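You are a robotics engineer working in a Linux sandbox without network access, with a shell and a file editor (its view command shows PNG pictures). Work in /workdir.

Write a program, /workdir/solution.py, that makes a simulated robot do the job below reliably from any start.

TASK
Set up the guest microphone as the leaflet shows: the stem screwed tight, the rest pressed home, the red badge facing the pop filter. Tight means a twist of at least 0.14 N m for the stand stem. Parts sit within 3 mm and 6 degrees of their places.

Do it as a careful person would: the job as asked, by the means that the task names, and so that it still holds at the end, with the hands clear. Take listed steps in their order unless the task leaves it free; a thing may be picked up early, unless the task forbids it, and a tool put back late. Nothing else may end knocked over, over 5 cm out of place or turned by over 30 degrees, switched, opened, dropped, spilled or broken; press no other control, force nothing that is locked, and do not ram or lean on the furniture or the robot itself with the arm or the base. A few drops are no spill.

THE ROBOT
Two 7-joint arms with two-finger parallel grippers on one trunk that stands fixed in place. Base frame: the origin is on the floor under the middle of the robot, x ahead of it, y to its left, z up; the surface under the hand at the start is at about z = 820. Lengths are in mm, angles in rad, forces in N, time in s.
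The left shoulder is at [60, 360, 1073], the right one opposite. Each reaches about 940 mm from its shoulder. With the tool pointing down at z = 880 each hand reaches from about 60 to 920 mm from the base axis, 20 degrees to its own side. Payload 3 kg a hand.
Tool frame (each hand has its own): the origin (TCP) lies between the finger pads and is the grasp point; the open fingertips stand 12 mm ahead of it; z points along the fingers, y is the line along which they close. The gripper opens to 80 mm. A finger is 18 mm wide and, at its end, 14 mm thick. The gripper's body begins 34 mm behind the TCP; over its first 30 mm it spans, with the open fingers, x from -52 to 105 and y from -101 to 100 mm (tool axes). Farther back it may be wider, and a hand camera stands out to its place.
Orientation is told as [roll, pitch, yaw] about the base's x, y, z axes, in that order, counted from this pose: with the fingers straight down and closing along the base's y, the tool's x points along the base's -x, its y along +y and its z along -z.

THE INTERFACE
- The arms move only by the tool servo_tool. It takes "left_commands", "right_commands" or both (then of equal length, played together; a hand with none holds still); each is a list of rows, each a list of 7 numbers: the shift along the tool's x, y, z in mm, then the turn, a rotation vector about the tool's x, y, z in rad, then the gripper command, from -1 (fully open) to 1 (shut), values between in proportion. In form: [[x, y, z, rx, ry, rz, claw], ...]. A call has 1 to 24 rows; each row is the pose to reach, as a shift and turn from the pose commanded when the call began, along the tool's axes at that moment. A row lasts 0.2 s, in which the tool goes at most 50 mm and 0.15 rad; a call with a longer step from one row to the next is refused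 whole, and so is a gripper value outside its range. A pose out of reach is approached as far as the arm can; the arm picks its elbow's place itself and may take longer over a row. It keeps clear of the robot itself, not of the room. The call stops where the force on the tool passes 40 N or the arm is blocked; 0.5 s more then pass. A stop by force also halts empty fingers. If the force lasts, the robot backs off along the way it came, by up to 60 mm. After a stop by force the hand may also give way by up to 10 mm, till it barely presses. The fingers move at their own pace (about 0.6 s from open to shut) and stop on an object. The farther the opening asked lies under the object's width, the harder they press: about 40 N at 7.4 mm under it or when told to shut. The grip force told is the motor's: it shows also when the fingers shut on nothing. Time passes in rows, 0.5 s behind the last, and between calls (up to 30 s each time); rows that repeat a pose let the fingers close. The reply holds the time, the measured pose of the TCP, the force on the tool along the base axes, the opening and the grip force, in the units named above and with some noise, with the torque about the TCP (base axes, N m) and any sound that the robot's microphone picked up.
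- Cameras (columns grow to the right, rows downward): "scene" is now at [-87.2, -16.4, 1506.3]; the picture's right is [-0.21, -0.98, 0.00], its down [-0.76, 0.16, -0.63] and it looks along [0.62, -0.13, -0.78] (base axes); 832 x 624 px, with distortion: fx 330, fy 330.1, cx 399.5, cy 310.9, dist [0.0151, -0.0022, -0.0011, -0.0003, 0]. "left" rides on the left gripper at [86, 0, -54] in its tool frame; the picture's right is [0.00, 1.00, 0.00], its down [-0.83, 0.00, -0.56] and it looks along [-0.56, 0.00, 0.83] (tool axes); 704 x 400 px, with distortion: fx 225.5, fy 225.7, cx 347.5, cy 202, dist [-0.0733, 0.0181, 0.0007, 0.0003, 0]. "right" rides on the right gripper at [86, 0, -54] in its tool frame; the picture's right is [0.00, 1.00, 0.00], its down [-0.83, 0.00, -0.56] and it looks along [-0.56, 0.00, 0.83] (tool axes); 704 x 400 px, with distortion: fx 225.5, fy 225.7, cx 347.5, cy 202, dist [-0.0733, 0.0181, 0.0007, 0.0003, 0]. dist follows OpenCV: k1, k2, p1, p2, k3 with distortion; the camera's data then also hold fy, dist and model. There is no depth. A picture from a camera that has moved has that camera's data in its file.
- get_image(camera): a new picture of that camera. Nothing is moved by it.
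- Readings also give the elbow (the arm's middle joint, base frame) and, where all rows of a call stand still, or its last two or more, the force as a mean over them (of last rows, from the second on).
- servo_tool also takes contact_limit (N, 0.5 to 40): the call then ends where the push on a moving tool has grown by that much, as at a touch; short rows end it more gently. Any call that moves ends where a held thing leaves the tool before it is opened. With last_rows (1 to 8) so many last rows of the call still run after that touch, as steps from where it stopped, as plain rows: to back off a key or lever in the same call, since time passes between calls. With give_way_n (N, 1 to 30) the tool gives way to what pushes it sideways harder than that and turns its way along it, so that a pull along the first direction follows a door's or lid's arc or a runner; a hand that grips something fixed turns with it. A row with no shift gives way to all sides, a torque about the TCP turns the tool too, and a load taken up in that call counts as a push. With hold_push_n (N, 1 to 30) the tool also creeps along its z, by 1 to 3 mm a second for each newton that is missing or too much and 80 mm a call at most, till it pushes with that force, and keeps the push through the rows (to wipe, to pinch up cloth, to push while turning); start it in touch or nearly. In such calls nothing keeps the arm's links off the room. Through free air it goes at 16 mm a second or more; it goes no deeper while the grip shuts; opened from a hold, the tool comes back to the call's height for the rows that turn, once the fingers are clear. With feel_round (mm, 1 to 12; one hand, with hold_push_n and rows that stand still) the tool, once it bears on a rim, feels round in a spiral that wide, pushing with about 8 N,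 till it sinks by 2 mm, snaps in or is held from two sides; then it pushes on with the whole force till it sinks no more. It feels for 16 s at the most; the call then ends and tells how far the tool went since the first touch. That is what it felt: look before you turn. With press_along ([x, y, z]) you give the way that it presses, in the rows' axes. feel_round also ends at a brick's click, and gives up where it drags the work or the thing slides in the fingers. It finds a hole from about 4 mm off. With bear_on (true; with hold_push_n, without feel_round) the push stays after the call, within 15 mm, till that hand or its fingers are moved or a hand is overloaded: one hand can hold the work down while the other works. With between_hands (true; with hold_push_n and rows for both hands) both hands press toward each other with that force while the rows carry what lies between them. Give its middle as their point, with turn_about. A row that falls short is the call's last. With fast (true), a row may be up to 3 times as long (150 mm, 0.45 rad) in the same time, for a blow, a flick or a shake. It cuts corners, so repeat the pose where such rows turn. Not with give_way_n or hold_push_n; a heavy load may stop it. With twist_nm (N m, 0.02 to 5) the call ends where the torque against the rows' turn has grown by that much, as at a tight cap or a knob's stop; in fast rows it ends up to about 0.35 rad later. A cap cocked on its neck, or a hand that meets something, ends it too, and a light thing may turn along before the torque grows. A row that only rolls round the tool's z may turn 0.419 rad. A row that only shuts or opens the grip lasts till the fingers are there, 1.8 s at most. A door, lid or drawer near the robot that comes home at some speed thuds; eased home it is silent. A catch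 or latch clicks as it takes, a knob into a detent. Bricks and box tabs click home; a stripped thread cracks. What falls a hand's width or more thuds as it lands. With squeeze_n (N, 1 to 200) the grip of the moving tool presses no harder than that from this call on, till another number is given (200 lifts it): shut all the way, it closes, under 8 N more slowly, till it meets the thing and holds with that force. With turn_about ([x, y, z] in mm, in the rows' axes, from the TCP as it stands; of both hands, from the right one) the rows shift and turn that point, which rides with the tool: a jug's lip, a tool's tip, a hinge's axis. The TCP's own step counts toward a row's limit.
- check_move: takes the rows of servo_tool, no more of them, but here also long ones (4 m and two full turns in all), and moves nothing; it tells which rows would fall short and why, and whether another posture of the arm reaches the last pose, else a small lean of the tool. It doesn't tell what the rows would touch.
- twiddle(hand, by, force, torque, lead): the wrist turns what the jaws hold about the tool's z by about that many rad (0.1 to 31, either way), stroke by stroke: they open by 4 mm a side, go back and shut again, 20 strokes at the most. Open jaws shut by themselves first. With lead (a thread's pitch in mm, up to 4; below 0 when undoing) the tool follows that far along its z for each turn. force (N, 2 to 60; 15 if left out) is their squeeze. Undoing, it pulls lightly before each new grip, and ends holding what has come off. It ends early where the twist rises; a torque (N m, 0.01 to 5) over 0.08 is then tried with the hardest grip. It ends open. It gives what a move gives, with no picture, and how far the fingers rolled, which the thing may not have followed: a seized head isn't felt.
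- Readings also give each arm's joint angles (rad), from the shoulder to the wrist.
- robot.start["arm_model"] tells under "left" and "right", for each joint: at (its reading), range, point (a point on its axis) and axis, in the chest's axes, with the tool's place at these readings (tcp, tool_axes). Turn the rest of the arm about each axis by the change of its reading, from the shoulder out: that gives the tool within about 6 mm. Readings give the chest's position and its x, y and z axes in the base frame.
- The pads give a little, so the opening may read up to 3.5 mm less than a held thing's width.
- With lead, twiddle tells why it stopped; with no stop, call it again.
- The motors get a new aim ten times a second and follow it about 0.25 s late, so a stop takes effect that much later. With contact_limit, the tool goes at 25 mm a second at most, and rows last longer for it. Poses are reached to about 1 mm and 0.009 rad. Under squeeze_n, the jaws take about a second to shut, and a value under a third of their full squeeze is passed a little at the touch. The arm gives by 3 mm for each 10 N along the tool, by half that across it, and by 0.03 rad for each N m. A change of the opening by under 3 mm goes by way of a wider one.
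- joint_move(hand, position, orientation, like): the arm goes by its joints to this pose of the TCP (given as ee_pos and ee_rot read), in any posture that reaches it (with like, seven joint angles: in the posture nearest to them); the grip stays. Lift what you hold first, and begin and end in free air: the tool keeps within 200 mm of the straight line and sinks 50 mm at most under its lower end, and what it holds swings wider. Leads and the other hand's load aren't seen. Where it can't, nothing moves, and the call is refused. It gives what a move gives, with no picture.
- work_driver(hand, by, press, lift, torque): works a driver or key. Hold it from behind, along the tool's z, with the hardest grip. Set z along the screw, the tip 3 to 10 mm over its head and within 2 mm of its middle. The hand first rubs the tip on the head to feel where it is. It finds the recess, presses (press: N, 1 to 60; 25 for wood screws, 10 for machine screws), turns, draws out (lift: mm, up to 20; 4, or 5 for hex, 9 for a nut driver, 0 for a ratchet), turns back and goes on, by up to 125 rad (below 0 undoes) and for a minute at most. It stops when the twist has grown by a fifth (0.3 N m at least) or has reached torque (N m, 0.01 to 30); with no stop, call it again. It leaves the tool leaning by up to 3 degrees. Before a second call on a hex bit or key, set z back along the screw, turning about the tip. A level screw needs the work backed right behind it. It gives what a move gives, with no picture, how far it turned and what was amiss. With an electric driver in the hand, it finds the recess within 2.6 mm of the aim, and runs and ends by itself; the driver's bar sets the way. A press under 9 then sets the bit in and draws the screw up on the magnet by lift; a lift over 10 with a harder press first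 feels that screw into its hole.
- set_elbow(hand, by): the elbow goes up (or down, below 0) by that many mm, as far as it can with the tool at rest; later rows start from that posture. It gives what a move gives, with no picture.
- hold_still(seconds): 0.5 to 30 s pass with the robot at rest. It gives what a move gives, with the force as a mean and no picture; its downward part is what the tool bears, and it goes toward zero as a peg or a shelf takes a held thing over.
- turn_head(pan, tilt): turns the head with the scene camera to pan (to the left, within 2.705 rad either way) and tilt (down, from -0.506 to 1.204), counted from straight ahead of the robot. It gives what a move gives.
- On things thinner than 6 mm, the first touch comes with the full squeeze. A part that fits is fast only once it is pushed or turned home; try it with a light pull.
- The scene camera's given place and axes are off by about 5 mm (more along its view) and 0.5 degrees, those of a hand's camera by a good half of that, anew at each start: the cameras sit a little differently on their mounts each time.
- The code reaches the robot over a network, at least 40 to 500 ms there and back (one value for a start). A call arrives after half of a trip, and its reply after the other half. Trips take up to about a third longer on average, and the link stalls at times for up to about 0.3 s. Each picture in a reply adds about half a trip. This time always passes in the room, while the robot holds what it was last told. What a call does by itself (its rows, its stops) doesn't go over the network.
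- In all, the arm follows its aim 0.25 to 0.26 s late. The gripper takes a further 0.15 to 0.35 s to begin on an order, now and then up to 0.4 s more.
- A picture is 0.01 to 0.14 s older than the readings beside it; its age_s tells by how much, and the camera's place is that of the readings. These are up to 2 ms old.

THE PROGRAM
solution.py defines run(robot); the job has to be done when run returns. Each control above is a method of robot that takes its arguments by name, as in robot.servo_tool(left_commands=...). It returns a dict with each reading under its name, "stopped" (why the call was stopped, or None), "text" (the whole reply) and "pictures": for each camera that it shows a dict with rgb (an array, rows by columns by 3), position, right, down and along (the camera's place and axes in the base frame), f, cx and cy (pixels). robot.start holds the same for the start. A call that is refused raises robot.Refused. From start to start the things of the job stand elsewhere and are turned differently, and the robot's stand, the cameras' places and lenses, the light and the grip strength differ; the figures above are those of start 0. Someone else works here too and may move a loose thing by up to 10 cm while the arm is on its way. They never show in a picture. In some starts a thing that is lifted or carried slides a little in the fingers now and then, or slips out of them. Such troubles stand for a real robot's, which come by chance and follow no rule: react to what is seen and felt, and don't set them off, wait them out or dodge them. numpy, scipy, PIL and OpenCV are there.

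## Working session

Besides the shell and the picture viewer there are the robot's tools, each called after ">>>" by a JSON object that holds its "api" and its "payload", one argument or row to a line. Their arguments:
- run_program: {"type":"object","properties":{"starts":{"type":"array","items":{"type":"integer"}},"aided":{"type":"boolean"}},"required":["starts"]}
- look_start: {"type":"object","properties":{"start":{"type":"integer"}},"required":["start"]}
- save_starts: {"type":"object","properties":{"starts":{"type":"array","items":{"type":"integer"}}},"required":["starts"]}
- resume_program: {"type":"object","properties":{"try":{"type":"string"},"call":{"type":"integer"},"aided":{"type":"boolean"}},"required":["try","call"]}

Start 0 reads:
time: 0.0
left_ee_pos: [529.0, -1.6, 1137.8]
left_ee_rot: [0.0, 0.0, 0.0]
left_ft_force: [0.9, -0.8, 0.2]
left_ft_torque: [0.0, -0.01, 0.03]
left_grip_width: 80.1
left_gripper_force: 0.1
left_joint angles: [0.539, 0.099, 0.124, 1.773, -0.012, 1.271, 0.665]
left_elbow: [150.1, 294.1, 1377.4]
right_ee_pos: [415.5, -351.9, 1098.0]
right_ee_rot: [0.0, 0.0, 0.0]
right_ft_force: [0.0, 0.0, 0.0]
right_ft_torque: [0.01, 0.01, -0.01]
right_grip_width: 79.8
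right_gripper_force: 0.0
right_joint angles: [0.033, -0.627, -0.009, 2.595, -0.005, 1.175, 0.028]
right_elbow: [-60.2, -365.4, 1375.5]
chest position: [-0.0, -0.2, 1073.1]
chest axes: [[1.0, 0.0, 0.0], [0.0, 1.0, 0.0], [0.0, 0.0, 1.0]]
head pan, tilt: [-0.211, 0.887]
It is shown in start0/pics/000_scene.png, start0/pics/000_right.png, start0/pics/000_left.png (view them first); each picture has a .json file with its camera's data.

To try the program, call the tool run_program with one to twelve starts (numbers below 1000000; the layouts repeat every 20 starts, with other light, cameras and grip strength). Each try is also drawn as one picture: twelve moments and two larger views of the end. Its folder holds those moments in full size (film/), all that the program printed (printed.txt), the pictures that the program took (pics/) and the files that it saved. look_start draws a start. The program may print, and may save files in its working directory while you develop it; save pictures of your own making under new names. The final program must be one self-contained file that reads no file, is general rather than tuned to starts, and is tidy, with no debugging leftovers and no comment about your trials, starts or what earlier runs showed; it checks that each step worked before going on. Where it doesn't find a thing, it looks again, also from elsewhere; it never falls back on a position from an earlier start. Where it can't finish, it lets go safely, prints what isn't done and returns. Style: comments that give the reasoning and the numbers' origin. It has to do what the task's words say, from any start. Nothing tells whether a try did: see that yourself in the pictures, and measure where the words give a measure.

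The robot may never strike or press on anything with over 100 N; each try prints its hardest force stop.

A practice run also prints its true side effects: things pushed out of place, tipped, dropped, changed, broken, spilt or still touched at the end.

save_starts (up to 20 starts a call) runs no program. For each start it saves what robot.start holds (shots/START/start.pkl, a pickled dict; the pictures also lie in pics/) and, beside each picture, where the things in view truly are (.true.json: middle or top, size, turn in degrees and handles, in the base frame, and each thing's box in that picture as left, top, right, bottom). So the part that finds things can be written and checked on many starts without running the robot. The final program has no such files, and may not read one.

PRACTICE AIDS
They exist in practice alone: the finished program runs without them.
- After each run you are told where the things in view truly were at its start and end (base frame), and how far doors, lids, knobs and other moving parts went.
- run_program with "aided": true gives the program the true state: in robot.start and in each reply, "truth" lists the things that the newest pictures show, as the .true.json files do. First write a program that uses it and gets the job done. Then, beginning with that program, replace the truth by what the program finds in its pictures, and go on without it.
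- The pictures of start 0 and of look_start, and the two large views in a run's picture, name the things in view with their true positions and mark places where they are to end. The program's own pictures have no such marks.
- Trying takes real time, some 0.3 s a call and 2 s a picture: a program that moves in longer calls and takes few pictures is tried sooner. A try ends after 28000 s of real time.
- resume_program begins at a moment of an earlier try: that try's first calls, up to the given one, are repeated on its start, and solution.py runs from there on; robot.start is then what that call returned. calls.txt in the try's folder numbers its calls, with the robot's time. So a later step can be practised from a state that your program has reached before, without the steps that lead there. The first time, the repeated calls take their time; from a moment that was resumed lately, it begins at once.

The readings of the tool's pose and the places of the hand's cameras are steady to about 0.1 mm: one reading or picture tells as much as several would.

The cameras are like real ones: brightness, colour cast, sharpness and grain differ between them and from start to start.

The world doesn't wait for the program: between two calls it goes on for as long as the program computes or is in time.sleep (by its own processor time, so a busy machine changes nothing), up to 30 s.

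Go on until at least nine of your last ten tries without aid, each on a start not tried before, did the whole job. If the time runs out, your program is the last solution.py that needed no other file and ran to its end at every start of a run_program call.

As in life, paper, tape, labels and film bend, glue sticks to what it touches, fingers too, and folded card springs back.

```bash
cd /workdir; ls -laR . | head -50; cat start0/pics/*.json; nproc; free -g; python3 -c "import cv2, scipy, numpy; print(cv2.__version__, scipy.__version__, numpy.__version__)"
```

```text
.:
total 16
drwxr-xr-x  4 agent agent 4096 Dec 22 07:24 .
drwxr-xr-x 22 root  root  4096 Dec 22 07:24 ..
drwxr-xr-x  2 agent agent 4096 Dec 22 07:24 pics
drwxr-xr-x  3 agent agent 4096 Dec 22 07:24 start0

./pics:
total 8
drwxr-xr-x 2 agent agent 4096 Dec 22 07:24 .
drwxr-xr-x 4 agent agent 4096 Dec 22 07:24 ..

./start0:
total 12
drwxr-xr-x 3 agent agent 4096 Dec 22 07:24 .
drwxr-xr-x 4 agent agent 4096 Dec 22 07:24 ..
drwxr-xr-x 2 agent agent 4096 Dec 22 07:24 pics

./start0/pics:
total 1384
drwxr-xr-x 2 agent agent   4096 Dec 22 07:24 .
drwxr-xr-x 3 agent agent   4096 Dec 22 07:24 ..
-rw-r--r-- 1 agent agent    271 Jan  1  1970 000_left.json
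-rw-r--r-- 1 agent agent 356856 Jan  1  1970 000_left.png
-rw-r--r-- 1 agent agent    273 Jan  1  1970 000_right.json
-rw-r--r-- 1 agent agent 345155 Jan  1  1970 000_right.png
-rw-r--r-- 1 agent agent    277 Jan  1  1970 000_scene.json
-rw-r--r-- 1 agent agent 684708 Jan  1  1970 000_scene.png
{"position": [442.1, -1.8, 1192.4], "right": [-0.0003, 1.0, 0.0006], "down": [0.8264, -0.0001, 0.5631], "along": [0.5631, 0.0007, -0.8264], "f": 225.5, "cx": 347.5, "cy": 202.0, "fy": 225.7, "dist": [-0.0733, 0.0181, 0.0007, 0.0003, 0], "model": "radial", "age_s": 0.047}{"position": [327.4, -353.2, 1152.5], "right": [-0.0001, 1.0, 0.0005], "down": [0.8263, -0.0002, 0.5632], "along": [0.5632, 0.0004, -0.8263], "f": 225.5, "cx": 347.5, "cy": 202.0, "fy": 225.7, "dist": [-0.0733, 0.0181, 0.0007, 0.0003, 0], "model": "radial", "age_s": 0.022}{"position": [-87.2, -16.4, 1506.3], "right": [-0.2088, -0.9779, 0.0], "down": [-0.7583, 0.1619, -0.6315], "along": [0.6176, -0.1319, -0.7754], "f": 330.0, "cx": 399.5, "cy": 310.9, "fy": 330.1, "dist": [0.0151, -0.0022, -0.0011, -0.0003, 0], "model": "radial", "age_s": 0.026}2
               total        used        free      shared  buff/cache   available
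Mem:               3           0           3           0           0           3
Swap:              0           0           0
4.12.0 1.16.1 2.3.5
```

View /workdir/start0/pics/000_scene.png

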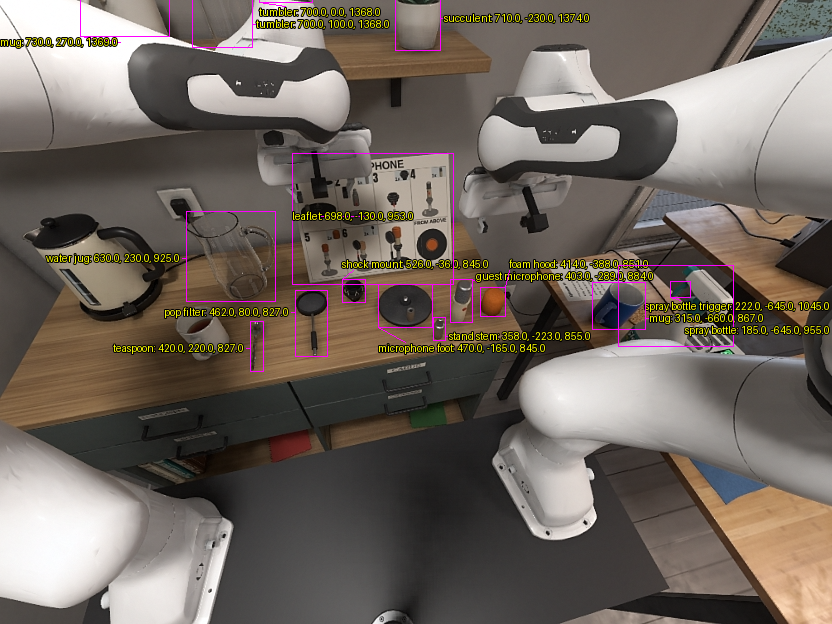

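View /workdir/start0/pics/000_right.png

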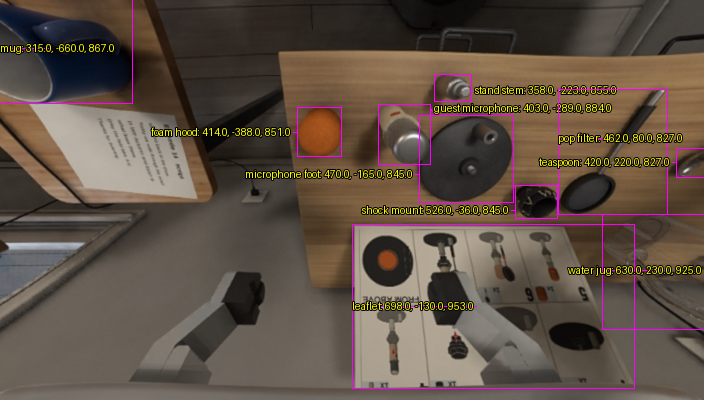

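View /workdir/start0/pics/000_left.png

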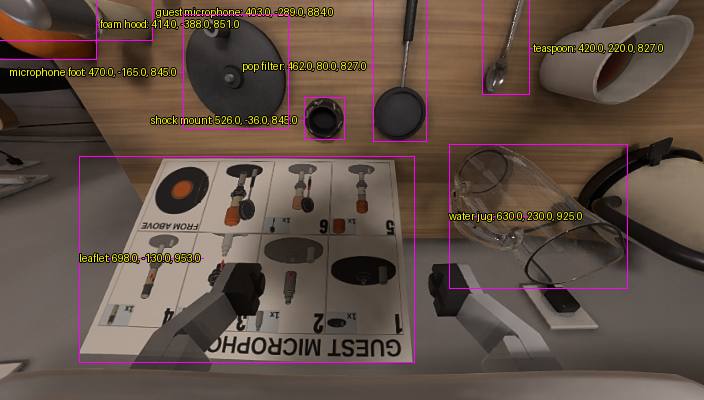

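>>> {"api": "save_starts", "payload": {
  "starts": [0,1,2,3,4,5,6,7,8,9,10,11,12,13,14,15,16,17,18,19]
}}

```text
shots/0: start.pkl, pics/000_scene.true.json, pics/000_right.true.json, pics/000_left.true.json
shots/1: start.pkl, pics/000_scene.true.json, pics/000_right.true.json, pics/000_left.true.json
shots/2: start.pkl, pics/000_scene.true.json, pics/000_right.true.json, pics/000_left.true.json
shots/3: start.pkl, pics/000_scene.true.json, pics/000_right.true.json, pics/000_left.true.json
shots/4: start.pkl, pics/000_scene.true.json, pics/000_right.true.json, pics/000_left.true.json
shots/5: start.pkl, pics/000_scene.true.json, pics/000_right.true.json, pics/000_left.true.json
shots/6: start.pkl, pics/000_scene.true.json, pics/000_right.true.json, pics/000_left.true.json
shots/7: start.pkl, pics/000_scene.true.json, pics/000_right.true.json, pics/000_left.true.json
shots/8: start.pkl, pics/000_scene.true.json, pics/000_right.true.json, pics/000_left.true.json
shots/9: start.pkl, pics/000_scene.true.json, pics/000_right.true.json, pics/000_left.true.json
shots/10: start.pkl, pics/000_scene.true.json, pics/000_right.true.json, pics/000_left.true.json
shots/11: start.pkl, pics/000_scene.true.json, pics/000_right.true.json, pics/000_left.true.json
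shots/12: start.pkl, pics/000_scene.true.json, pics/000_right.true.json, pics/000_left.true.json
shots/13: start.pkl, pics/000_scene.true.json, pics/000_right.true.json, pics/000_left.true.json
shots/14: start.pkl, pics/000_scene.true.json, pics/000_right.true.json, pics/000_left.true.json
shots/15: start.pkl, pics/000_scene.true.json, pics/000_right.true.json, pics/000_left.true.json
shots/16: start.pkl, pics/000_scene.true.json, pics/000_right.true.json, pics/000_left.true.json
shots/17: start.pkl, pics/000_scene.true.json, pics/000_right.true.json, pics/000_left.true.json
shots/18: start.pkl, pics/000_scene.true.json, pics/000_right.true.json, pics/000_left.true.json
shots/19: start.pkl, pics/000_scene.true.json, pics/000_right.true.json, pics/000_left.true.json
```

```bash
cd /workdir; ls -R shots/0; cat shots/0/pics/000_scene.true.json; python3 -c "
import pickle
d=pickle.load(open('shots/0/start.pkl','rb'))
for k,v in d.items():
    if k=='pictures':
        for c,p in v.items(): print(c,{a:(b if a!='rgb' else b.shape) for a,b in p.items()})
    else: print(k, repr(v))
"
```

```text
shots/0:
pics
start.pkl

shots/0/pics:
000_left.json
000_left.png
000_left.true.json
000_right.json
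000_right.png
000_right.true.json
000_scene.json
000_scene.png
000_scene.true.json
{"time_s": 0.0, "things": [{"name": "guest microphone", "centre": [403.0, -289.0, 884.0], "size": [43.0, 43.0, 128.0], "yaw": -73.0, "tilt": 0, "foot_top_z": [820.0, 948.0], "box": [450, 279, 472, 322]}, {"name": "stand stem", "centre": [358.0, -223.0, 855.0], "size": [25.0, 25.0, 71.0], "yaw": -69.0, "tilt": 0, "foot_top_z": [820.0, 891.0], "box": [433, 317, 445, 340]}, {"name": "shock mount", "centre": [526.0, -36.0, 845.0], "size": [58.0, 58.0, 50.0], "yaw": -77.0, "tilt": 0, "foot_top_z": [820.0, 870.0], "box": [342, 279, 365, 302]}, {"name": "foam hood", "centre": [414.0, -388.0, 851.0], "size": [55.0, 55.0, 62.0], "yaw": 108.0, "tilt": 0, "foot_top_z": [820.0, 882.0], "box": [480, 287, 505, 316]}, {"name": "pop filter", "centre": [462.0, 80.0, 827.0], "size": [80.0, 14.0, 208.0], "yaw": -90.0, "tilt": 90, "foot_top_z": [820.0, 834.0], "box": [295, 290, 327, 356]}, {"name": "tumbler", "centre": [700.0, 0.0, 1368.0], "size": [80.0, 78.0, 92.0], "yaw": -90.0, "tilt": 0, "foot_top_z": [1322.0, 1414.0], "box": [259, -19, 312, 2]}, {"name": "tumbler", "centre": [700.0, 100.0, 1368.0], "size": [80.0, 78.0, 92.0], "yaw": -90.0, "tilt": 0, "foot_top_z": [1322.0, 1414.0], "box": [192, -19, 252, 47]}, {"name": "leaflet", "centre": [698.0, -130.0, 953.0], "size": [420.0, 193.0, 265.0], "yaw": -91.0, "tilt": 0, "foot_top_z": [820.0, 1085.0], "box": [292, 153, 453, 284]}, {"name": "microphone foot", "centre": [470.0, -165.0, 845.0], "size": [144.0, 144.0, 50.0], "yaw": -90.0, "tilt": 0, "foot_top_z": [820.0, 870.0], "box": [378, 284, 432, 327]}, {"name": "water jug", "centre": [630.0, 230.0, 925.0], "size": [175.0, 119.0, 210.0], "yaw": -90.0, "tilt": 0, "foot_top_z": [820.0, 1030.0], "handles": [[630.0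, 150.0, 954.0]], "box": [186, 211, 275, 301]}, {"name": "spray bottle trigger", "centre": [222.0, -645.0, 1045.0], "handles": [[229.0, -645.0, 1040.0]], "moves": "turns", "axis": [0.0, 1.0, 0.0], "pivot": [218.0, -645.0, 1068.0], "now": -0.0, "shut_open": [0.0, 20.0], "box": [670, 281, 690, 297]}, {"name": "succulent", "centre": [710.0, -230.0, 1374.0], "size": [84.0, 84.0, 105.0], "yaw": -90.0, "tilt": 0, "foot_top_z": [1322.0, 1427.0], "box": [395, -18, 440, 50]}, {"name": "teaspoon", "centre": [420.0, 220.0, 827.0], "size": [140.0, 29.0, 14.0], "yaw": -5.0, "tilt": 0, "foot_top_z": [820.0, 834.0], "handles": [[401.0, 222.0, 827.0]], "box": [250, 321, 263, 371]}, {"name": "mug", "centre": [730.0, 270.0, 1369.0], "size": [116.0, 78.0, 95.0], "yaw": 140.0, "tilt": 0, "foot_top_z": [1322.0, 1417.0], "handles": [[689.0, 304.0, 1377.0]], "box": [80, -21, 169, 36]}, {"name": "mug", "centre": [315.0, -660.0, 867.0], "size": [116.0, 78.0, 95.0], "yaw": 110.0, "tilt": 0, "foot_top_z": [820.0, 915.0], "handles": [[297.0, -610.0, 875.0]], "box": [592, 282, 645, 329]}, {"name": "spray bottle", "centre": [185.0, -645.0, 955.0], "size": [111.0, 58.0, 270.0], "yaw": -180.0, "tilt": 0, "foot_top_z": [820.0, 1090.0], "box": [618, 265, 733, 346]}]}stopped None
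text 'time: 0.0\nleft_ee_pos: [529.0, -1.6, 1137.8]\nleft_ee_rot: [0.0, 0.0, 0.0]\nleft_ft_force: [0.9, -0.8, 0.2]\nleft_ft_torque: [0.0, -0.01, 0.03]\nleft_grip_width: 80.1\nleft_gripper_force: 0.1\nleft_joint angles: [0.539, 0.099, 0.124, 1.773, -0.012, 1.271, 0.665]\nleft_elbow: [150.1, 294.1, 1377.4]\nright_ee_pos: [415.5, -351.9, 1098.0]\nright_ee_rot: [0.0, 0.0, 0.0]\nright_ft_force: [0.0, 0.0, 0.0]\nright_ft_torque: [0.01, 0.01, -0.01]\nright_grip_width: 79.8\nright_gripper_force: 0.0\nright_joint angles: [0.033, -0.627, -0.009, 2.595, -0.005, 1.175, 0.028]\nright_elbow: [-60.2, -365.4, 1375.5]\nchest position: [-0.0, -0.2, 1073.1]\nchest axes: [[1.0, 0.0, 0.0], [0.0, 1.0, 0.0], [0.0, 0.0, 1.0]]\nhead pan, tilt: [-0.211, 0.887]'
time 0.0
left_ee_pos [529.0, -1.6, 1137.8]
left_ee_rot [0.0, 0.0, 0.0]
left_ft_force [0.9, -0.8, 0.2]
left_ft_torque [0.0, -0.01, 0.03]
left_grip_width 80.1
left_gripper_force 0.1
left_joint angles [0.539, 0.099, 0.124, 1.773, -0.012, 1.271, 0.665]
left_elbow [150.1, 294.1, 1377.4]
right_ee_pos [415.5, -351.9, 1098.0]
right_ee_rot [0.0, 0.0, 0.0]
right_ft_force [0.0, 0.0, 0.0]
right_ft_torque [0.01, 0.01, -0.01]
right_grip_width 79.8
right_gripper_force 0.0
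right_joint angles [0.033, -0.627, -0.009, 2.595, -0.005, 1.175, 0.028]
right_elbow [-60.2, -365.4, 1375.5]
chest position [-0.0, -0.2, 1073.1]
chest axes [[1.0, 0.0, 0.0], [0.0, 1.0, 0.0], [0.0, 0.0, 1.0]]
head pan, tilt [-0.211, 0.887]
scene {'position': array([ -87.2,  -16.4, 1506.3]), 'right': array([-0.2088, -0.9779,  0.    ]), 'down': array([-0.7583,  0.1619, -0.6315]), 'along': array([ 0.6176, -0.1319, -0.7754]), 'f': 330.0, 'cx': 399.5, 'cy': 310.9, 'fy': 330.1, 'dist': array([ 0.0151, -0.0022, -0.0011, -0.0003,  0.    ]), 'model': 'radial', 'age_s': 0.026, 'rgb': (624, 832, 3)}
right {'position': array([ 327.4, -353.2, 1152.5]), 'right': array([-1.e-04,  1.e+00,  5.e-04]), 'down': array([ 8.263e-01, -2.000e-04,  5.632e-01]), 'along': array([ 5.632e-01,  4.000e-04, -8.263e-01]), 'f': 225.5, 'cx': 347.5, 'cy': 202.0, 'fy': 225.7, 'dist': array([-0.0733,  0.0181,  0.0007,  0.0003,  0.    ]), 'model': 'radial', 'age_s': 0.022, 'rgb': (400, 704, 3)}
left {'position': array([ 442.1,   -1.8, 1192.4]), 'right': array([-3.e-04,  1.e+00,  6.e-04]), 'down': array([ 8.264e-01, -1.000e-04,  5.631e-01]), 'along': array([ 5.631e-01,  7.000e-04, -8.264e-01]), 'f': 225.5, 'cx': 347.5, 'cy': 202.0, 'fy': 225.7, 'dist': array([-0.0733,  0.0181,  0.0007,  0.0003,  0.    ]), 'model': 'radial', 'age_s': 0.047, 'rgb': (400, 704, 3)}
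arm_model {'left': {'at': [0.53896, 0.09879, 0.12322, 1.77291, -0.01257, 1.27077, 0.66532], 'range': [[-2.86234, 2.86234], [-1.72788, 1.72788], [-2.86234, 2.86234], [0.10472, 3.03687], [-2.86234, 2.86234], [-0.57596, 3.12414], [-3.64774, 2.07694]], 'point': [[60.0, 360.0, 0.0], [60.0, 360.0, 0.0], [86.7, 344.0, 314.5], [151.5, 293.5, 306.4], [459.9, 52.8, 271.7], [459.9, 52.8, 271.7], [529.1, -1.5, 164.7]], 'axis': [[0.0, 0.0, -1.0], [0.5133, 0.8582, 0.0], [-0.0846, 0.0506, -0.9951], [0.6143, 0.7889, -0.0121], [-0.7515, 0.5898, 0.2956], [0.6173, 0.7867, -0.0001], [0.0001, 0.0, 1.0]], 'slides': [False, False, False, False, False, False, False], 'tcp': [529.1, -1.5, 64.7], 'tool_axes': [[-1.0, 0.0, 0.0001], [0.0, 1.0, 0.0], [-0.0001, 0.0, -1.0]]}, 'right': {'at': [0.03299, -0.62657, -0.0089, 2.59443, -0.00576, 1.17373, 0.02793], 'range': [[-2.86234, 2.86234], [-1.72788, 1.72788], [-2.86234, 2.86234], [0.10472, 3.03687], [-2.86234, 2.86234], [-0.57596, 3.12414], [-3.64774, 2.07694]], 'point': [[60.0, -360.0, 0.0], [60.0, -360.0, 0.0], [-125.2, -366.1, 256.0], [-58.4, -364.6, 304.4], [327.5, -354.3, 231.9], [327.5, -354.3, 231.9], [415.5, -351.9, 124.9]], 'axis': [[0.0, 0.0, 1.0], [-0.0329, 0.9995, 0.0], [-0.586, -0.0193, 0.8101], [-0.0257, 0.9997, 0.0052], [0.9218, 0.0257, -0.3868], [-0.0279, 0.9996, 0.0], [-0.0002, 0.0, -1.0]], 'slides': [False, False, False, False, False, False, False], 'tcp': [415.5, -351.9, 24.9], 'tool_axes': [[-1.0, -0.0001, 0.0002], [-0.0001, 1.0, 0.0], [-0.0002, 0.0, -1.0]]}}
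```

```bash
cd /workdir; python3 -c "
import json,pickle,glob
names=['microphone foot','stand stem','shock mount','guest microphone','foam hood','pop filter','leaflet']
for s in range(20):
    T={}
    for c in ['scene','left','right']:
        for t in json.load(open(f'shots/{s}/pics/000_{c}.true.json'))['things']:
            T.setdefault(t['name'],t)
    d=pickle.load(open(f'shots/{s}/start.pkl','rb'))
    print('== ',s, d['left_ee_pos'], d['right_ee_pos'], d['pictures']['scene']['position'], d['text'].split('\n')[-1], d['text'].split('\n')[-3])
    for n in names:
        t=T.get(n)
        print('   ',n, t and (t['centre'],t['size'],t['yaw'],t['tilt'],t['foot_top_z']))
    print('   others', [(n,t['centre']) for n,t in T.items() if n not in names])
"
```

```text
==  0 [529.0, -1.6, 1137.8] [415.5, -351.9, 1098.0] [ -87.2  -16.4 1506.3] head pan, tilt: [-0.211, 0.887] chest position: [-0.0, -0.2, 1073.1]
    microphone foot ([470.0, -165.0, 845.0], [144.0, 144.0, 50.0], -90.0, 0, [820.0, 870.0])
    stand stem ([358.0, -223.0, 855.0], [25.0, 25.0, 71.0], -69.0, 0, [820.0, 891.0])
    shock mount ([526.0, -36.0, 845.0], [58.0, 58.0, 50.0], -77.0, 0, [820.0, 870.0])
    guest microphone ([403.0, -289.0, 884.0], [43.0, 43.0, 128.0], -73.0, 0, [820.0, 948.0])
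    foam hood ([414.0, -388.0, 851.0], [55.0, 55.0, 62.0], 108.0, 0, [820.0, 882.0])
    pop filter ([462.0, 80.0, 827.0], [80.0, 14.0, 208.0], -90.0, 90, [820.0, 834.0])
    leaflet ([698.0, -130.0, 953.0], [420.0, 193.0, 265.0], -91.0, 0, [820.0, 1085.0])
   others [('tumbler', [700.0, 0.0, 1368.0]), ('water jug', [630.0, 230.0, 925.0]), ('spray bottle trigger', [222.0, -645.0, 1045.0]), ('succulent', [710.0, -230.0, 1374.0]), ('teaspoon', [420.0, 220.0, 827.0]), ('mug', [730.0, 270.0, 1369.0]), ('spray bottle', [185.0, -645.0, 955.0])]
==  1 [332.8, 46.5, 1160.2] [484.8, -388.4, 1147.7] [ -86.3   -6.8 1505.6] head pan, tilt: [-0.089, 0.895] chest position: [0.2, 0.0, 1072.9]
    microphone foot ([470.0, -65.0, 845.0], [144.0, 144.0, 50.0], -90.0, 0, [820.0, 870.0])
    stand stem ([359.0, 56.0, 855.0], [25.0, 25.0, 71.0], 56.0, 0, [820.0, 891.0])
    shock mount ([535.0, -218.0, 845.0], [58.0, 58.0, 50.0], -82.0, 0, [820.0, 870.0])
    guest microphone ([392.0, -263.0, 884.0], [43.0, 43.0, 128.0], -100.0, 0, [820.0, 948.0])
    foam hood ([497.0, -305.0, 851.0], [55.0, 55.0, 62.0], -86.0, 0, [820.0, 882.0])
    pop filter ([476.0, 184.0, 827.0], [80.0, 14.0, 208.0], -89.0, 90, [820.0, 834.0])
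    leaflet None
   others [('spray bottle trigger', [222.0, -545.0, 1045.0]), ('on air switch', [808.0, -415.0, 1120.0]), ('mug', [315.0, -560.0, 867.0]), ('succulent', [710.0, -130.0, 1374.0]), ('script sheet', [455.0, -620.0, 820.0]), ('spray bottle', [185.0, -545.0, 955.0]), ('teaspoon', [420.0, 320.0, 827.0])]
==  2 [529.2, 202.7, 1085.6] [478.0, -206.1, 1114.7] [-7.7400e+01 -5.0000e-01  1.5196e+03] head pan, tilt: [-0.005, 0.726] chest position: [0.1, 0.0, 1073.0]
    microphone foot ([720.0, -65.0, 845.0], [144.0, 144.0, 50.0], -90.0, 0, [820.0, 870.0])
    stand stem ([606.0, 45.0, 855.0], [25.0, 25.0, 71.0], 83.0, 0, [820.0, 891.0])
    shock mount ([760.0, 63.0, 845.0], [58.0, 58.0, 50.0], 106.0, 0, [820.0, 870.0])
    guest microphone ([639.0, -248.0, 884.0], [43.0, 43.0, 128.0], -27.0, 0, [820.0, 948.0])
    foam hood ([774.0, -226.0, 851.0], [55.0, 55.0, 62.0], -142.0, 0, [820.0, 882.0])
    pop filter ([700.0, 178.0, 827.0], [80.0, 14.0, 208.0], -92.0, 90, [820.0, 834.0])
    leaflet None
   others [('teaspoon', [670.0, 320.0, 827.0]), ('spray bottle trigger', [472.0, -545.0, 1045.0]), ('mug', [680.0, 420.0, 867.0]), ('spray bottle', [435.0, -545.0, 955.0]), ('water jug', [880.0, 330.0, 925.0])]
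==  3 [552.5, 147.2, 1162.9] [564.8, -228.9, 1097.3] [-8.5200e+01 -1.3000e+00  1.5068e+03] head pan, tilt: [-0.017, 0.88] chest position: [0.1, -0.0, 1073.0]
    microphone foot ([470.0, -65.0, 845.0], [144.0, 144.0, 50.0], -90.0, 0, [820.0, 870.0])
    stand stem ([455.0, 51.0, 855.0], [25.0, 25.0, 71.0], -125.0, 0, [820.0, 891.0])
    shock mount ([555.0, 67.0, 845.0], [58.0, 58.0, 50.0], -85.0, 0, [820.0, 870.0])
    guest microphone ([410.0, -200.0, 884.0], [43.0, 43.0, 128.0], 90.0, 0, [820.0, 948.0])
    foam hood ([540.0, -240.0, 851.0], [55.0, 55.0, 62.0], 121.0, 0, [820.0, 882.0])
    pop filter ([459.0, 175.0, 827.0], [80.0, 14.0, 208.0], -86.0, 90, [820.0, 834.0])
    leaflet ([702.0, -42.0, 953.0], [420.0, 193.0, 265.0], -90.0, 0, [820.0, 1085.0])
   others [('tumbler', [700.0, 100.0, 1368.0]), ('succulent', [710.0, -130.0, 1374.0]), ('water jug', [630.0, 330.0, 925.0]), ('teaspoon', [420.0, 320.0, 827.0]), ('mug', [430.0, 420.0, 867.0])]
==  4 [524.9, 178.1, 1167.0] [613.2, -302.9, 1159.1] [ -80.     5.  1515.1] head pan, tilt: [0.059, 0.778] chest position: [0.0, -0.0, 1073.0]
    microphone foot ([620.0, -65.0, 845.0], [144.0, 144.0, 50.0], -90.0, 0, [820.0, 870.0])
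    stand stem ([552.0, 78.0, 855.0], [25.0, 25.0, 71.0], -49.0, 0, [820.0, 891.0])
    shock mount ([636.0, 71.0, 845.0], [58.0, 58.0, 50.0], 98.0, 0, [820.0, 870.0])
    guest microphone ([669.0, -214.0, 884.0], [43.0, 43.0, 128.0], 99.0, 0, [820.0, 948.0])
    foam hood ([546.0, -193.0, 851.0], [55.0, 55.0, 62.0], -27.0, 0, [820.0, 882.0])
    pop filter ([598.0, 183.0, 827.0], [80.0, 14.0, 208.0], -89.0, 90, [820.0, 834.0])
    leaflet ([847.0, -68.0, 953.0], [420.0, 193.0, 265.0], -89.0, 0, [820.0, 1085.0])
   others [('succulent', [860.0, -130.0, 1374.0]), ('spray bottle trigger', [372.0, -545.0, 1045.0]), ('on air switch', [958.0, -415.0, 1120.0]), ('teaspoon', [570.0, 320.0, 827.0]), ('tumbler', [850.0, 200.0, 1368.0]), ('mug', [580.0, 420.0, 867.0]), ('water jug', [780.0, 330.0, 925.0])]
==  5 [528.9, 232.3, 1069.8] [600.2, -210.1, 1077.1] [-8.3200e+01 -1.5000e+00  1.5097e+03] head pan, tilt: [-0.017, 0.845] chest position: [-0.1, 0.2, 1072.9]
    microphone foot ([520.0, -65.0, 845.0], [144.0, 144.0, 50.0], -90.0, 0, [820.0, 870.0])
    stand stem ([409.0, -73.0, 855.0], [25.0, 25.0, 71.0], 70.0, 0, [820.0, 891.0])
    shock mount ([518.0, 66.0, 845.0], [58.0, 58.0, 50.0], -102.0, 0, [820.0, 870.0])
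    guest microphone ([424.0, 59.0, 884.0], [43.0, 43.0, 128.0], -172.0, 0, [820.0, 948.0])
    foam hood ([569.0, -185.0, 851.0], [55.0, 55.0, 62.0], -86.0, 0, [820.0, 882.0])
    pop filter ([523.0, 171.0, 827.0], [80.0, 14.0, 208.0], -86.0, 90, [820.0, 834.0])
    leaflet ([744.0, 10.0, 953.0], [420.0, 193.0, 265.0], -90.0, 0, [820.0, 1085.0])
   others [('water jug', [680.0, 330.0, 925.0]), ('teaspoon', [470.0, 320.0, 827.0]), ('mug', [480.0, 420.0, 867.0]), ('succulent', [760.0, -130.0, 1374.0]), ('tumbler', [750.0, 200.0, 1368.0]), ('cards drawer', [513.0, -36.0, 691.0]), ('kettle switch', [614.0, 612.0, 858.0])]
==  6 [406.9, 53.6, 1068.1] [485.2, -424.8, 1062.6] [ -87.8  -16.4 1505.6] head pan, tilt: [-0.211, 0.895] chest position: [-0.0, -0.1, 1072.9]
    microphone foot ([470.0, -165.0, 845.0], [144.0, 144.0, 50.0], -90.0, 0, [820.0, 870.0])
    stand stem ([364.0, -184.0, 855.0], [25.0, 25.0, 71.0], 52.0, 0, [820.0, 891.0])
    shock mount ([526.0, -39.0, 845.0], [58.0, 58.0, 50.0], -75.0, 0, [820.0, 870.0])
    guest microphone ([393.0, -377.0, 884.0], [43.0, 43.0, 128.0], 178.0, 0, [820.0, 948.0])
    foam hood ([470.0, -340.0, 851.0], [55.0, 55.0, 62.0], 120.0, 0, [820.0, 882.0])
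    pop filter ([466.0, 68.0, 827.0], [80.0, 14.0, 208.0], -95.0, 90, [820.0, 834.0])
    leaflet ([699.0, -165.0, 953.0], [420.0, 193.0, 265.0], -90.0, 0, [820.0, 1085.0])
   others [('teaspoon', [420.0, 220.0, 827.0]), ('water jug', [630.0, 230.0, 925.0]), ('mug', [430.0, 320.0, 867.0]), ('spray bottle trigger', [222.0, -645.0, 1045.0]), ('script sheet', [455.0, -720.0, 820.0]), ('spray bottle', [185.0, -645.0, 955.0]), ('tumbler', [700.0, 100.0, 1368.0])]
==  7 [527.5, 156.2, 1127.1] [597.0, -336.7, 1160.9] [ -83.4    0.  1509.5] head pan, tilt: [0.0, 0.846] chest position: [-0.0, 0.0, 1073.1]
    microphone foot ([520.0, -65.0, 845.0], [144.0, 144.0, 50.0], -90.0, 0, [820.0, 870.0])
    stand stem ([507.0, 74.0, 855.0], [25.0, 25.0, 71.0], -126.0, 0, [820.0, 891.0])
    shock mount ([593.0, 77.0, 845.0], [58.0, 58.0, 50.0], 0.0, 0, [820.0, 870.0])
    guest microphone ([468.0, -194.0, 884.0], [43.0, 43.0, 128.0], 22.0, 0, [820.0, 948.0])
    foam hood ([586.0, -209.0, 851.0], [55.0, 55.0, 62.0], 26.0, 0, [820.0, 882.0])
    pop filter ([505.0, 183.0, 827.0], [80.0, 14.0, 208.0], -91.0, 90, [820.0, 834.0])
    leaflet ([754.0, -93.0, 953.0], [420.0, 193.0, 265.0], -90.0, 0, [820.0, 1085.0])
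   others [('on air switch', [858.0, -415.0, 1120.0]), ('tumbler', [750.0, 100.0, 1368.0]), ('water jug', [680.0, 330.0, 925.0]), ('succulent', [760.0, -130.0, 1374.0]), ('teaspoon', [470.0, 320.0, 827.0]), ('mug', [480.0, 420.0, 867.0]), ('spray bottle trigger', [272.0, -545.0, 1045.0])]
==  8 [404.7, 68.9, 1133.3] [484.8, -280.9, 1075.7] [ -89.4  -10.1 1502.1] head pan, tilt: [-0.136, 0.941] chest position: [-0.0, 0.1, 1073.0]
    microphone foot ([420.0, -65.0, 845.0], [144.0, 144.0, 50.0], -90.0, 0, [820.0, 870.0])
    stand stem ([346.0, -170.0, 855.0], [25.0, 25.0, 71.0], 120.0, 0, [820.0, 891.0])
    shock mount ([496.0, 68.0, 845.0], [58.0, 58.0, 50.0], -64.0, 0, [820.0, 870.0])
    guest microphone ([323.0, -276.0, 884.0], [43.0, 43.0, 128.0], 1.0, 0, [820.0, 948.0])
    foam hood ([488.0, -204.0, 851.0], [55.0, 55.0, 62.0], 97.0, 0, [820.0, 882.0])
    pop filter ([397.0, 190.0, 827.0], [80.0, 14.0, 208.0], -96.0, 90, [820.0, 834.0])
    leaflet ([649.0, -65.0, 953.0], [420.0, 193.0, 265.0], -90.0, 0, [820.0, 1085.0])
   others [('tumbler', [650.0, 100.0, 1368.0]), ('succulent', [660.0, -130.0, 1374.0]), ('water jug', [580.0, 330.0, 925.0]), ('teaspoon', [370.0, 320.0, 827.0]), ('spray bottle trigger', [172.0, -545.0, 1045.0]), ('mug', [265.0, -560.0, 867.0]), ('script sheet', [405.0, -620.0, 820.0])]
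==  9 [627.7, 198.5, 1147.4] [637.6, -261.9, 1095.0] [-8.1800e+01  1.0000e+00  1.5119e+03] head pan, tilt: [0.01, 0.819] chest position: [-0.2, 0.1, 1073.1]
    microphone foot ([570.0, -65.0, 845.0], [144.0, 144.0, 50.0], -90.0, 0, [820.0, 870.0])
    stand stem ([526.0, 44.0, 855.0], [25.0, 25.0, 71.0], 20.0, 0, [820.0, 891.0])
    shock mount ([599.0, 65.0, 845.0], [58.0, 58.0, 50.0], -91.0, 0, [820.0, 870.0])
    guest microphone ([504.0, -203.0, 884.0], [43.0, 43.0, 128.0], 150.0, 0, [820.0, 948.0])
    foam hood ([610.0, -229.0, 851.0], [55.0, 55.0, 62.0], -92.0, 0, [820.0, 882.0])
    pop filter ([584.0, 186.0, 827.0], [80.0, 14.0, 208.0], -90.0, 90, [820.0, 834.0])
    leaflet ([800.0, -102.0, 953.0], [420.0, 193.0, 265.0], -89.0, 0, [820.0, 1085.0])
   others [('tumbler', [800.0, 200.0, 1368.0]), ('water jug', [730.0, 330.0, 925.0]), ('succulent', [810.0, -130.0, 1374.0]), ('mug', [830.0, 370.0, 1369.0]), ('teaspoon', [520.0, 320.0, 827.0]), ('kettle base plug', [908.0, 480.0, 980.0]), ('spray bottle trigger', [322.0, -545.0, 1045.0])]
==  10 [536.2, 191.5, 1086.3] [544.6, -344.4, 1066.3] [ -96.1   -5.9 1494.2] head pan, tilt: [-0.086, 1.051] chest position: [0.1, -0.1, 1073.1]
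    microphone foot ([470.0, -65.0, 845.0], [144.0, 144.0, 50.0], -90.0, 0, [820.0, 870.0])
    stand stem ([442.0, 48.0, 855.0], [25.0, 25.0, 71.0], -177.0, 0, [820.0, 891.0])
    shock mount ([521.0, 59.0, 845.0], [58.0, 58.0, 50.0], -100.0, 0, [820.0, 870.0])
    guest microphone ([394.0, -239.0, 884.0], [43.0, 43.0, 128.0], 91.0, 0, [820.0, 948.0])
    foam hood ([506.0, -197.0, 851.0], [55.0, 55.0, 62.0], 141.0, 0, [820.0, 882.0])
    pop filter ([475.0, 169.0, 827.0], [80.0, 14.0, 208.0], -80.0, 90, [820.0, 834.0])
    leaflet ([701.0, -45.0, 953.0], [420.0, 193.0, 265.0], -90.0, 0, [820.0, 1085.0])
   others [('water jug', [630.0, 330.0, 925.0]), ('teaspoon', [420.0, 320.0, 827.0]), ('mug', [430.0, 420.0, 867.0]), ('script sheet', [455.0, -620.0, 820.0]), ('spray bottle trigger', [222.0, -545.0, 1045.0]), ('kettle base plug', [808.0, 480.0, 980.0]), ('spray bottle', [185.0, -545.0, 955.0])]
==  11 [601.2, 254.4, 1133.5] [472.1, -211.2, 1144.9] [ -84.6   -5.5 1507.8] head pan, tilt: [-0.068, 0.867] chest position: [-0.0, 0.1, 1072.9]
    microphone foot ([520.0, -65.0, 845.0], [144.0, 144.0, 50.0], -90.0, 0, [820.0, 870.0])
    stand stem ([414.0, 48.0, 855.0], [25.0, 25.0, 71.0], 156.0, 0, [820.0, 891.0])
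    shock mount ([601.0, 61.0, 845.0], [58.0, 58.0, 50.0], -90.0, 0, [820.0, 870.0])
    guest microphone ([491.0, 76.0, 884.0], [43.0, 43.0, 128.0], -47.0, 0, [820.0, 948.0])
    foam hood ([503.0, -249.0, 851.0], [55.0, 55.0, 62.0], 41.0, 0, [820.0, 882.0])
    pop filter ([495.0, 192.0, 827.0], [80.0, 14.0, 208.0], -89.0, 90, [820.0, 834.0])
    leaflet ([749.0, -65.0, 953.0], [420.0, 193.0, 265.0], -90.0, 0, [820.0, 1085.0])
   others [('water jug', [680.0, 330.0, 925.0]), ('tumbler', [750.0, 200.0, 1368.0]), ('mug', [780.0, 370.0, 1369.0]), ('teaspoon', [470.0, 320.0, 827.0]), ('succulent', [760.0, -130.0, 1374.0]), ('kettle base plug', [858.0, 480.0, 980.0]), ('spray bottle trigger', [272.0, -545.0, 1045.0])]
==  12 [586.1, 190.4, 1142.8] [479.2, -265.2, 1075.1] [ -84.8  -10.3 1508.2] head pan, tilt: [-0.129, 0.862] chest position: [-0.2, 0.0, 1073.0]
    microphone foot ([520.0, -115.0, 845.0], [144.0, 144.0, 50.0], -90.0, 0, [820.0, 870.0])
    stand stem ([412.0, -81.0, 855.0], [25.0, 25.0, 71.0], 173.0, 0, [820.0, 891.0])
    shock mount ([538.0, 6.0, 845.0], [58.0, 58.0, 50.0], -82.0, 0, [820.0, 870.0])
    guest microphone ([458.0, 19.0, 884.0], [43.0, 43.0, 128.0], -66.0, 0, [820.0, 948.0])
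    foam hood ([432.0, -309.0, 851.0], [55.0, 55.0, 62.0], 171.0, 0, [820.0, 882.0])
    pop filter ([523.0, 120.0, 827.0], [80.0, 14.0, 208.0], -92.0, 90, [820.0, 834.0])
    leaflet ([722.0, -157.0, 953.0], [420.0, 193.0, 265.0], -89.0, 0, [820.0, 1085.0])
   others [('tumbler', [750.0, 150.0, 1368.0]), ('water jug', [680.0, 280.0, 925.0]), ('teaspoon', [470.0, 270.0, 827.0]), ('mug', [480.0, 370.0, 867.0]), ('spray bottle trigger', [272.0, -595.0, 1045.0]), ('kettle base plug', [858.0, 430.0, 980.0]), ('succulent', [760.0, -180.0, 1374.0]), ('cards drawer', [513.0, -86.0, 691.0])]
==  13 [546.3, 179.7, 1114.5] [548.5, -380.7, 1103.0] [-7.8500e+01  2.0000e-01  1.5175e+03] head pan, tilt: [0.002, 0.75] chest position: [0.0, 0.1, 1072.9]
    microphone foot ([620.0, -65.0, 845.0], [144.0, 144.0, 50.0], -90.0, 0, [820.0, 870.0])
    stand stem ([617.0, -180.0, 855.0], [25.0, 25.0, 71.0], 144.0, 0, [820.0, 891.0])
    shock mount ([652.0, 77.0, 845.0], [58.0, 58.0, 50.0], 94.0, 0, [820.0, 870.0])
    guest microphone ([675.0, -294.0, 884.0], [43.0, 43.0, 128.0], -105.0, 0, [820.0, 948.0])
    foam hood ([696.0, -211.0, 851.0], [55.0, 55.0, 62.0], -99.0, 0, [820.0, 882.0])
    pop filter ([616.0, 178.0, 827.0], [80.0, 14.0, 208.0], -90.0, 90, [820.0, 834.0])
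    leaflet None
   others [('spray bottle trigger', [372.0, -545.0, 1045.0]), ('mug', [465.0, -560.0, 867.0]), ('teaspoon', [570.0, 320.0, 827.0]), ('spray bottle', [335.0, -545.0, 955.0]), ('water jug', [780.0, 330.0, 925.0]), ('script sheet', [605.0, -620.0, 820.0]), ('tumbler', [850.0, 200.0, 1368.0]), ('on air switch', [958.0, -415.0, 1120.0])]
==  14 [640.7, 211.1, 1159.2] [468.0, -237.2, 1154.7] [ -82.4    3.1 1511. ] head pan, tilt: [0.038, 0.827] chest position: [0.0, -0.3, 1073.1]
    microphone foot ([570.0, -65.0, 845.0], [144.0, 144.0, 50.0], -90.0, 0, [820.0, 870.0])
    stand stem ([517.0, 261.0, 855.0], [25.0, 25.0, 71.0], 80.0, 0, [820.0, 891.0])
    shock mount ([542.0, 68.0, 845.0], [58.0, 58.0, 50.0], 135.0, 0, [820.0, 870.0])
    guest microphone ([506.0, -198.0, 884.0], [43.0, 43.0, 128.0], -76.0, 0, [820.0, 948.0])
    foam hood ([599.0, -265.0, 851.0], [55.0, 55.0, 62.0], -115.0, 0, [820.0, 882.0])
    pop filter ([544.0, 183.0, 827.0], [80.0, 14.0, 208.0], -88.0, 90, [820.0, 834.0])
    leaflet ([799.0, -65.0, 953.0], [420.0, 193.0, 265.0], -90.0, 0, [820.0, 1085.0])
   others [('tumbler', [800.0, 100.0, 1368.0]), ('water jug', [730.0, 330.0, 925.0]), ('spray bottle trigger', [322.0, -545.0, 1045.0]), ('teaspoon', [520.0, 320.0, 827.0]), ('mug', [530.0, 420.0, 867.0]), ('succulent', [810.0, -130.0, 1374.0]), ('kettle base plug', [908.0, 480.0, 980.0]), ('spray bottle', [285.0, -545.0, 955.0])]
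==  15 [463.2, 143.8, 1153.2] [429.8, -224.9, 1126.4] [ -87.6   -9.3 1504.2] head pan, tilt: [-0.12, 0.913] chest position: [-0.1, 0.2, 1073.0]
    microphone foot ([420.0, -65.0, 845.0], [144.0, 144.0, 50.0], -90.0, 0, [820.0, 870.0])
    stand stem ([316.0, 70.0, 855.0], [25.0, 25.0, 71.0], -66.0, 0, [820.0, 891.0])
    shock mount ([405.0, 60.0, 845.0], [58.0, 58.0, 50.0], -80.0, 0, [820.0, 870.0])
    guest microphone ([381.0, -197.0, 884.0], [43.0, 43.0, 128.0], 99.0, 0, [820.0, 948.0])
    foam hood ([483.0, -279.0, 851.0], [55.0, 55.0, 62.0], -123.0, 0, [820.0, 882.0])
    pop filter ([426.0, 169.0, 827.0], [80.0, 14.0, 208.0], -94.0, 90, [820.0, 834.0])
    leaflet ([649.0, -65.0, 953.0], [420.0, 193.0, 265.0], -90.0, 0, [820.0, 1085.0])
   others [('water jug', [580.0, 330.0, 925.0]), ('teaspoon', [370.0, 320.0, 827.0]), ('mug', [380.0, 420.0, 867.0]), ('spray bottle trigger', [172.0, -545.0, 1045.0])]
==  16 [464.5, 139.7, 1161.9] [438.4, -284.3, 1115.7] [ -85.2   -4.7 1506.9] head pan, tilt: [-0.059, 0.88] chest position: [0.1, 0.1, 1072.8]
    microphone foot ([470.0, -65.0, 845.0], [144.0, 144.0, 50.0], -90.0, 0, [820.0, 870.0])
    stand stem ([366.0, -127.0, 855.0], [25.0, 25.0, 71.0], 56.0, 0, [820.0, 891.0])
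    shock mount ([480.0, 75.0, 845.0], [58.0, 58.0, 50.0], -85.0, 0, [820.0, 870.0])
    guest microphone ([474.0, -197.0, 884.0], [43.0, 43.0, 128.0], -165.0, 0, [820.0, 948.0])
    foam hood ([530.0, -286.0, 851.0], [55.0, 55.0, 62.0], 25.0, 0, [820.0, 882.0])
    pop filter ([481.0, 168.0, 827.0], [80.0, 14.0, 208.0], -88.0, 90, [820.0, 834.0])
    leaflet ([699.0, -65.0, 953.0], [420.0, 193.0, 265.0], -90.0, 0, [820.0, 1085.0])
   others [('tumbler', [700.0, 100.0, 1368.0]), ('spray bottle trigger', [222.0, -545.0, 1045.0]), ('water jug', [630.0, 330.0, 925.0]), ('teaspoon', [420.0, 320.0, 827.0]), ('on air switch', [808.0, -415.0, 1120.0]), ('succulent', [710.0, -130.0, 1374.0]), ('mug', [315.0, -560.0, 867.0])]
==  17 [643.2, 233.1, 1069.1] [552.8, -339.1, 1132.0] [ -79.8   -5.5 1515.6] head pan, tilt: [-0.065, 0.773] chest position: [0.1, -0.1, 1072.9]
    microphone foot ([620.0, -65.0, 845.0], [144.0, 144.0, 50.0], -90.0, 0, [820.0, 870.0])
    stand stem ([687.0, -173.0, 855.0], [25.0, 25.0, 71.0], 126.0, 0, [820.0, 891.0])
    shock mount ([636.0, 56.0, 845.0], [58.0, 58.0, 50.0], -82.0, 0, [820.0, 870.0])
    guest microphone ([530.0, -186.0, 884.0], [43.0, 43.0, 128.0], -75.0, 0, [820.0, 948.0])
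    foam hood ([665.0, -246.0, 851.0], [55.0, 55.0, 62.0], 22.0, 0, [820.0, 882.0])
    pop filter ([622.0, 174.0, 827.0], [80.0, 14.0, 208.0], -93.0, 90, [820.0, 834.0])
    leaflet ([849.0, -65.0, 953.0], [420.0, 193.0, 265.0], -90.0, 0, [820.0, 1085.0])
   others [('water jug', [780.0, 330.0, 925.0]), ('teaspoon', [570.0, 320.0, 827.0]), ('mug', [580.0, 420.0, 867.0]), ('spray bottle trigger', [372.0, -545.0, 1045.0]), ('tumbler', [850.0, 200.0, 1368.0]), ('spray bottle', [335.0, -545.0, 955.0]), ('kettle base plug', [958.0, 480.0, 980.0])]
==  18 [516.9, 147.8, 1135.5] [529.4, -375.5, 1153.1] [ -81.6  -12.  1513.5] head pan, tilt: [-0.143, 0.798] chest position: [-0.1, 0.0, 1073.0]
    microphone foot ([570.0, -115.0, 845.0], [144.0, 144.0, 50.0], -90.0, 0, [820.0, 870.0])
    stand stem ([465.0, 20.0, 855.0], [25.0, 25.0, 71.0], -86.0, 0, [820.0, 891.0])
    shock mount ([631.0, 9.0, 845.0], [58.0, 58.0, 50.0], -180.0, 0, [820.0, 870.0])
    guest microphone ([624.0, -352.0, 884.0], [43.0, 43.0, 128.0], 119.0, 0, [820.0, 948.0])
    foam hood ([532.0, -241.0, 851.0], [55.0, 55.0, 62.0], 104.0, 0, [820.0, 882.0])
    pop filter ([553.0, 108.0, 827.0], [80.0, 14.0, 208.0], -83.0, 90, [820.0, 834.0])
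    leaflet ([797.0, -159.0, 953.0], [420.0, 193.0, 265.0], -88.0, 0, [820.0, 1085.0])
   others [('spray bottle trigger', [322.0, -595.0, 1045.0]), ('teaspoon', [520.0, 270.0, 827.0]), ('water jug', [730.0, 280.0, 925.0]), ('mug', [530.0, 370.0, 867.0]), ('tumbler', [800.0, 150.0, 1368.0]), ('succulent', [810.0, -180.0, 1374.0]), ('spray bottle', [285.0, -595.0, 955.0])]
==  19 [626.7, 153.9, 1074.5] [478.6, -381.1, 1073.7] [ -82.2   -4.5 1511.5] head pan, tilt: [-0.054, 0.822] chest position: [-0.1, -0.0, 1073.0]
    microphone foot ([570.0, -115.0, 845.0], [144.0, 144.0, 50.0], -90.0, 0, [820.0, 870.0])
    stand stem ([642.0, -267.0, 855.0], [25.0, 25.0, 71.0], -116.0, 0, [820.0, 891.0])
    shock mount ([502.0, 5.0, 845.0], [58.0, 58.0, 50.0], -97.0, 0, [820.0, 870.0])
    guest microphone ([451.0, -101.0, 884.0], [43.0, 43.0, 128.0], 45.0, 0, [820.0, 948.0])
    foam hood ([572.0, -307.0, 851.0], [55.0, 55.0, 62.0], -15.0, 0, [820.0, 882.0])
    pop filter ([570.0, 124.0, 827.0], [80.0, 14.0, 208.0], -95.0, 90, [820.0, 834.0])
    leaflet ([802.0, -124.0, 953.0], [420.0, 193.0, 265.0], -90.0, 0, [820.0, 1085.0])
   others [('water jug', [730.0, 280.0, 925.0]), ('spray bottle trigger', [322.0, -595.0, 1045.0]), ('teaspoon', [520.0, 270.0, 827.0]), ('mug', [530.0, 370.0, 867.0]), ('tumbler', [800.0, 150.0, 1368.0]), ('spray bottle', [285.0, -595.0, 955.0])]
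```

```bash
cd /workdir; mkdir -p view; python3 -c "
from PIL import Image
for k in range(5):
    W=Image.new('RGB',(1664,1248))
    for i in range(4):
        s=k*4+i
        W.paste(Image.open(f'shots/{s}/pics/000_scene.png'),((i%2)*832,(i//2)*624))
    W.save(f'view/scenes{k}.png')
"
```

```text
(no output)
```

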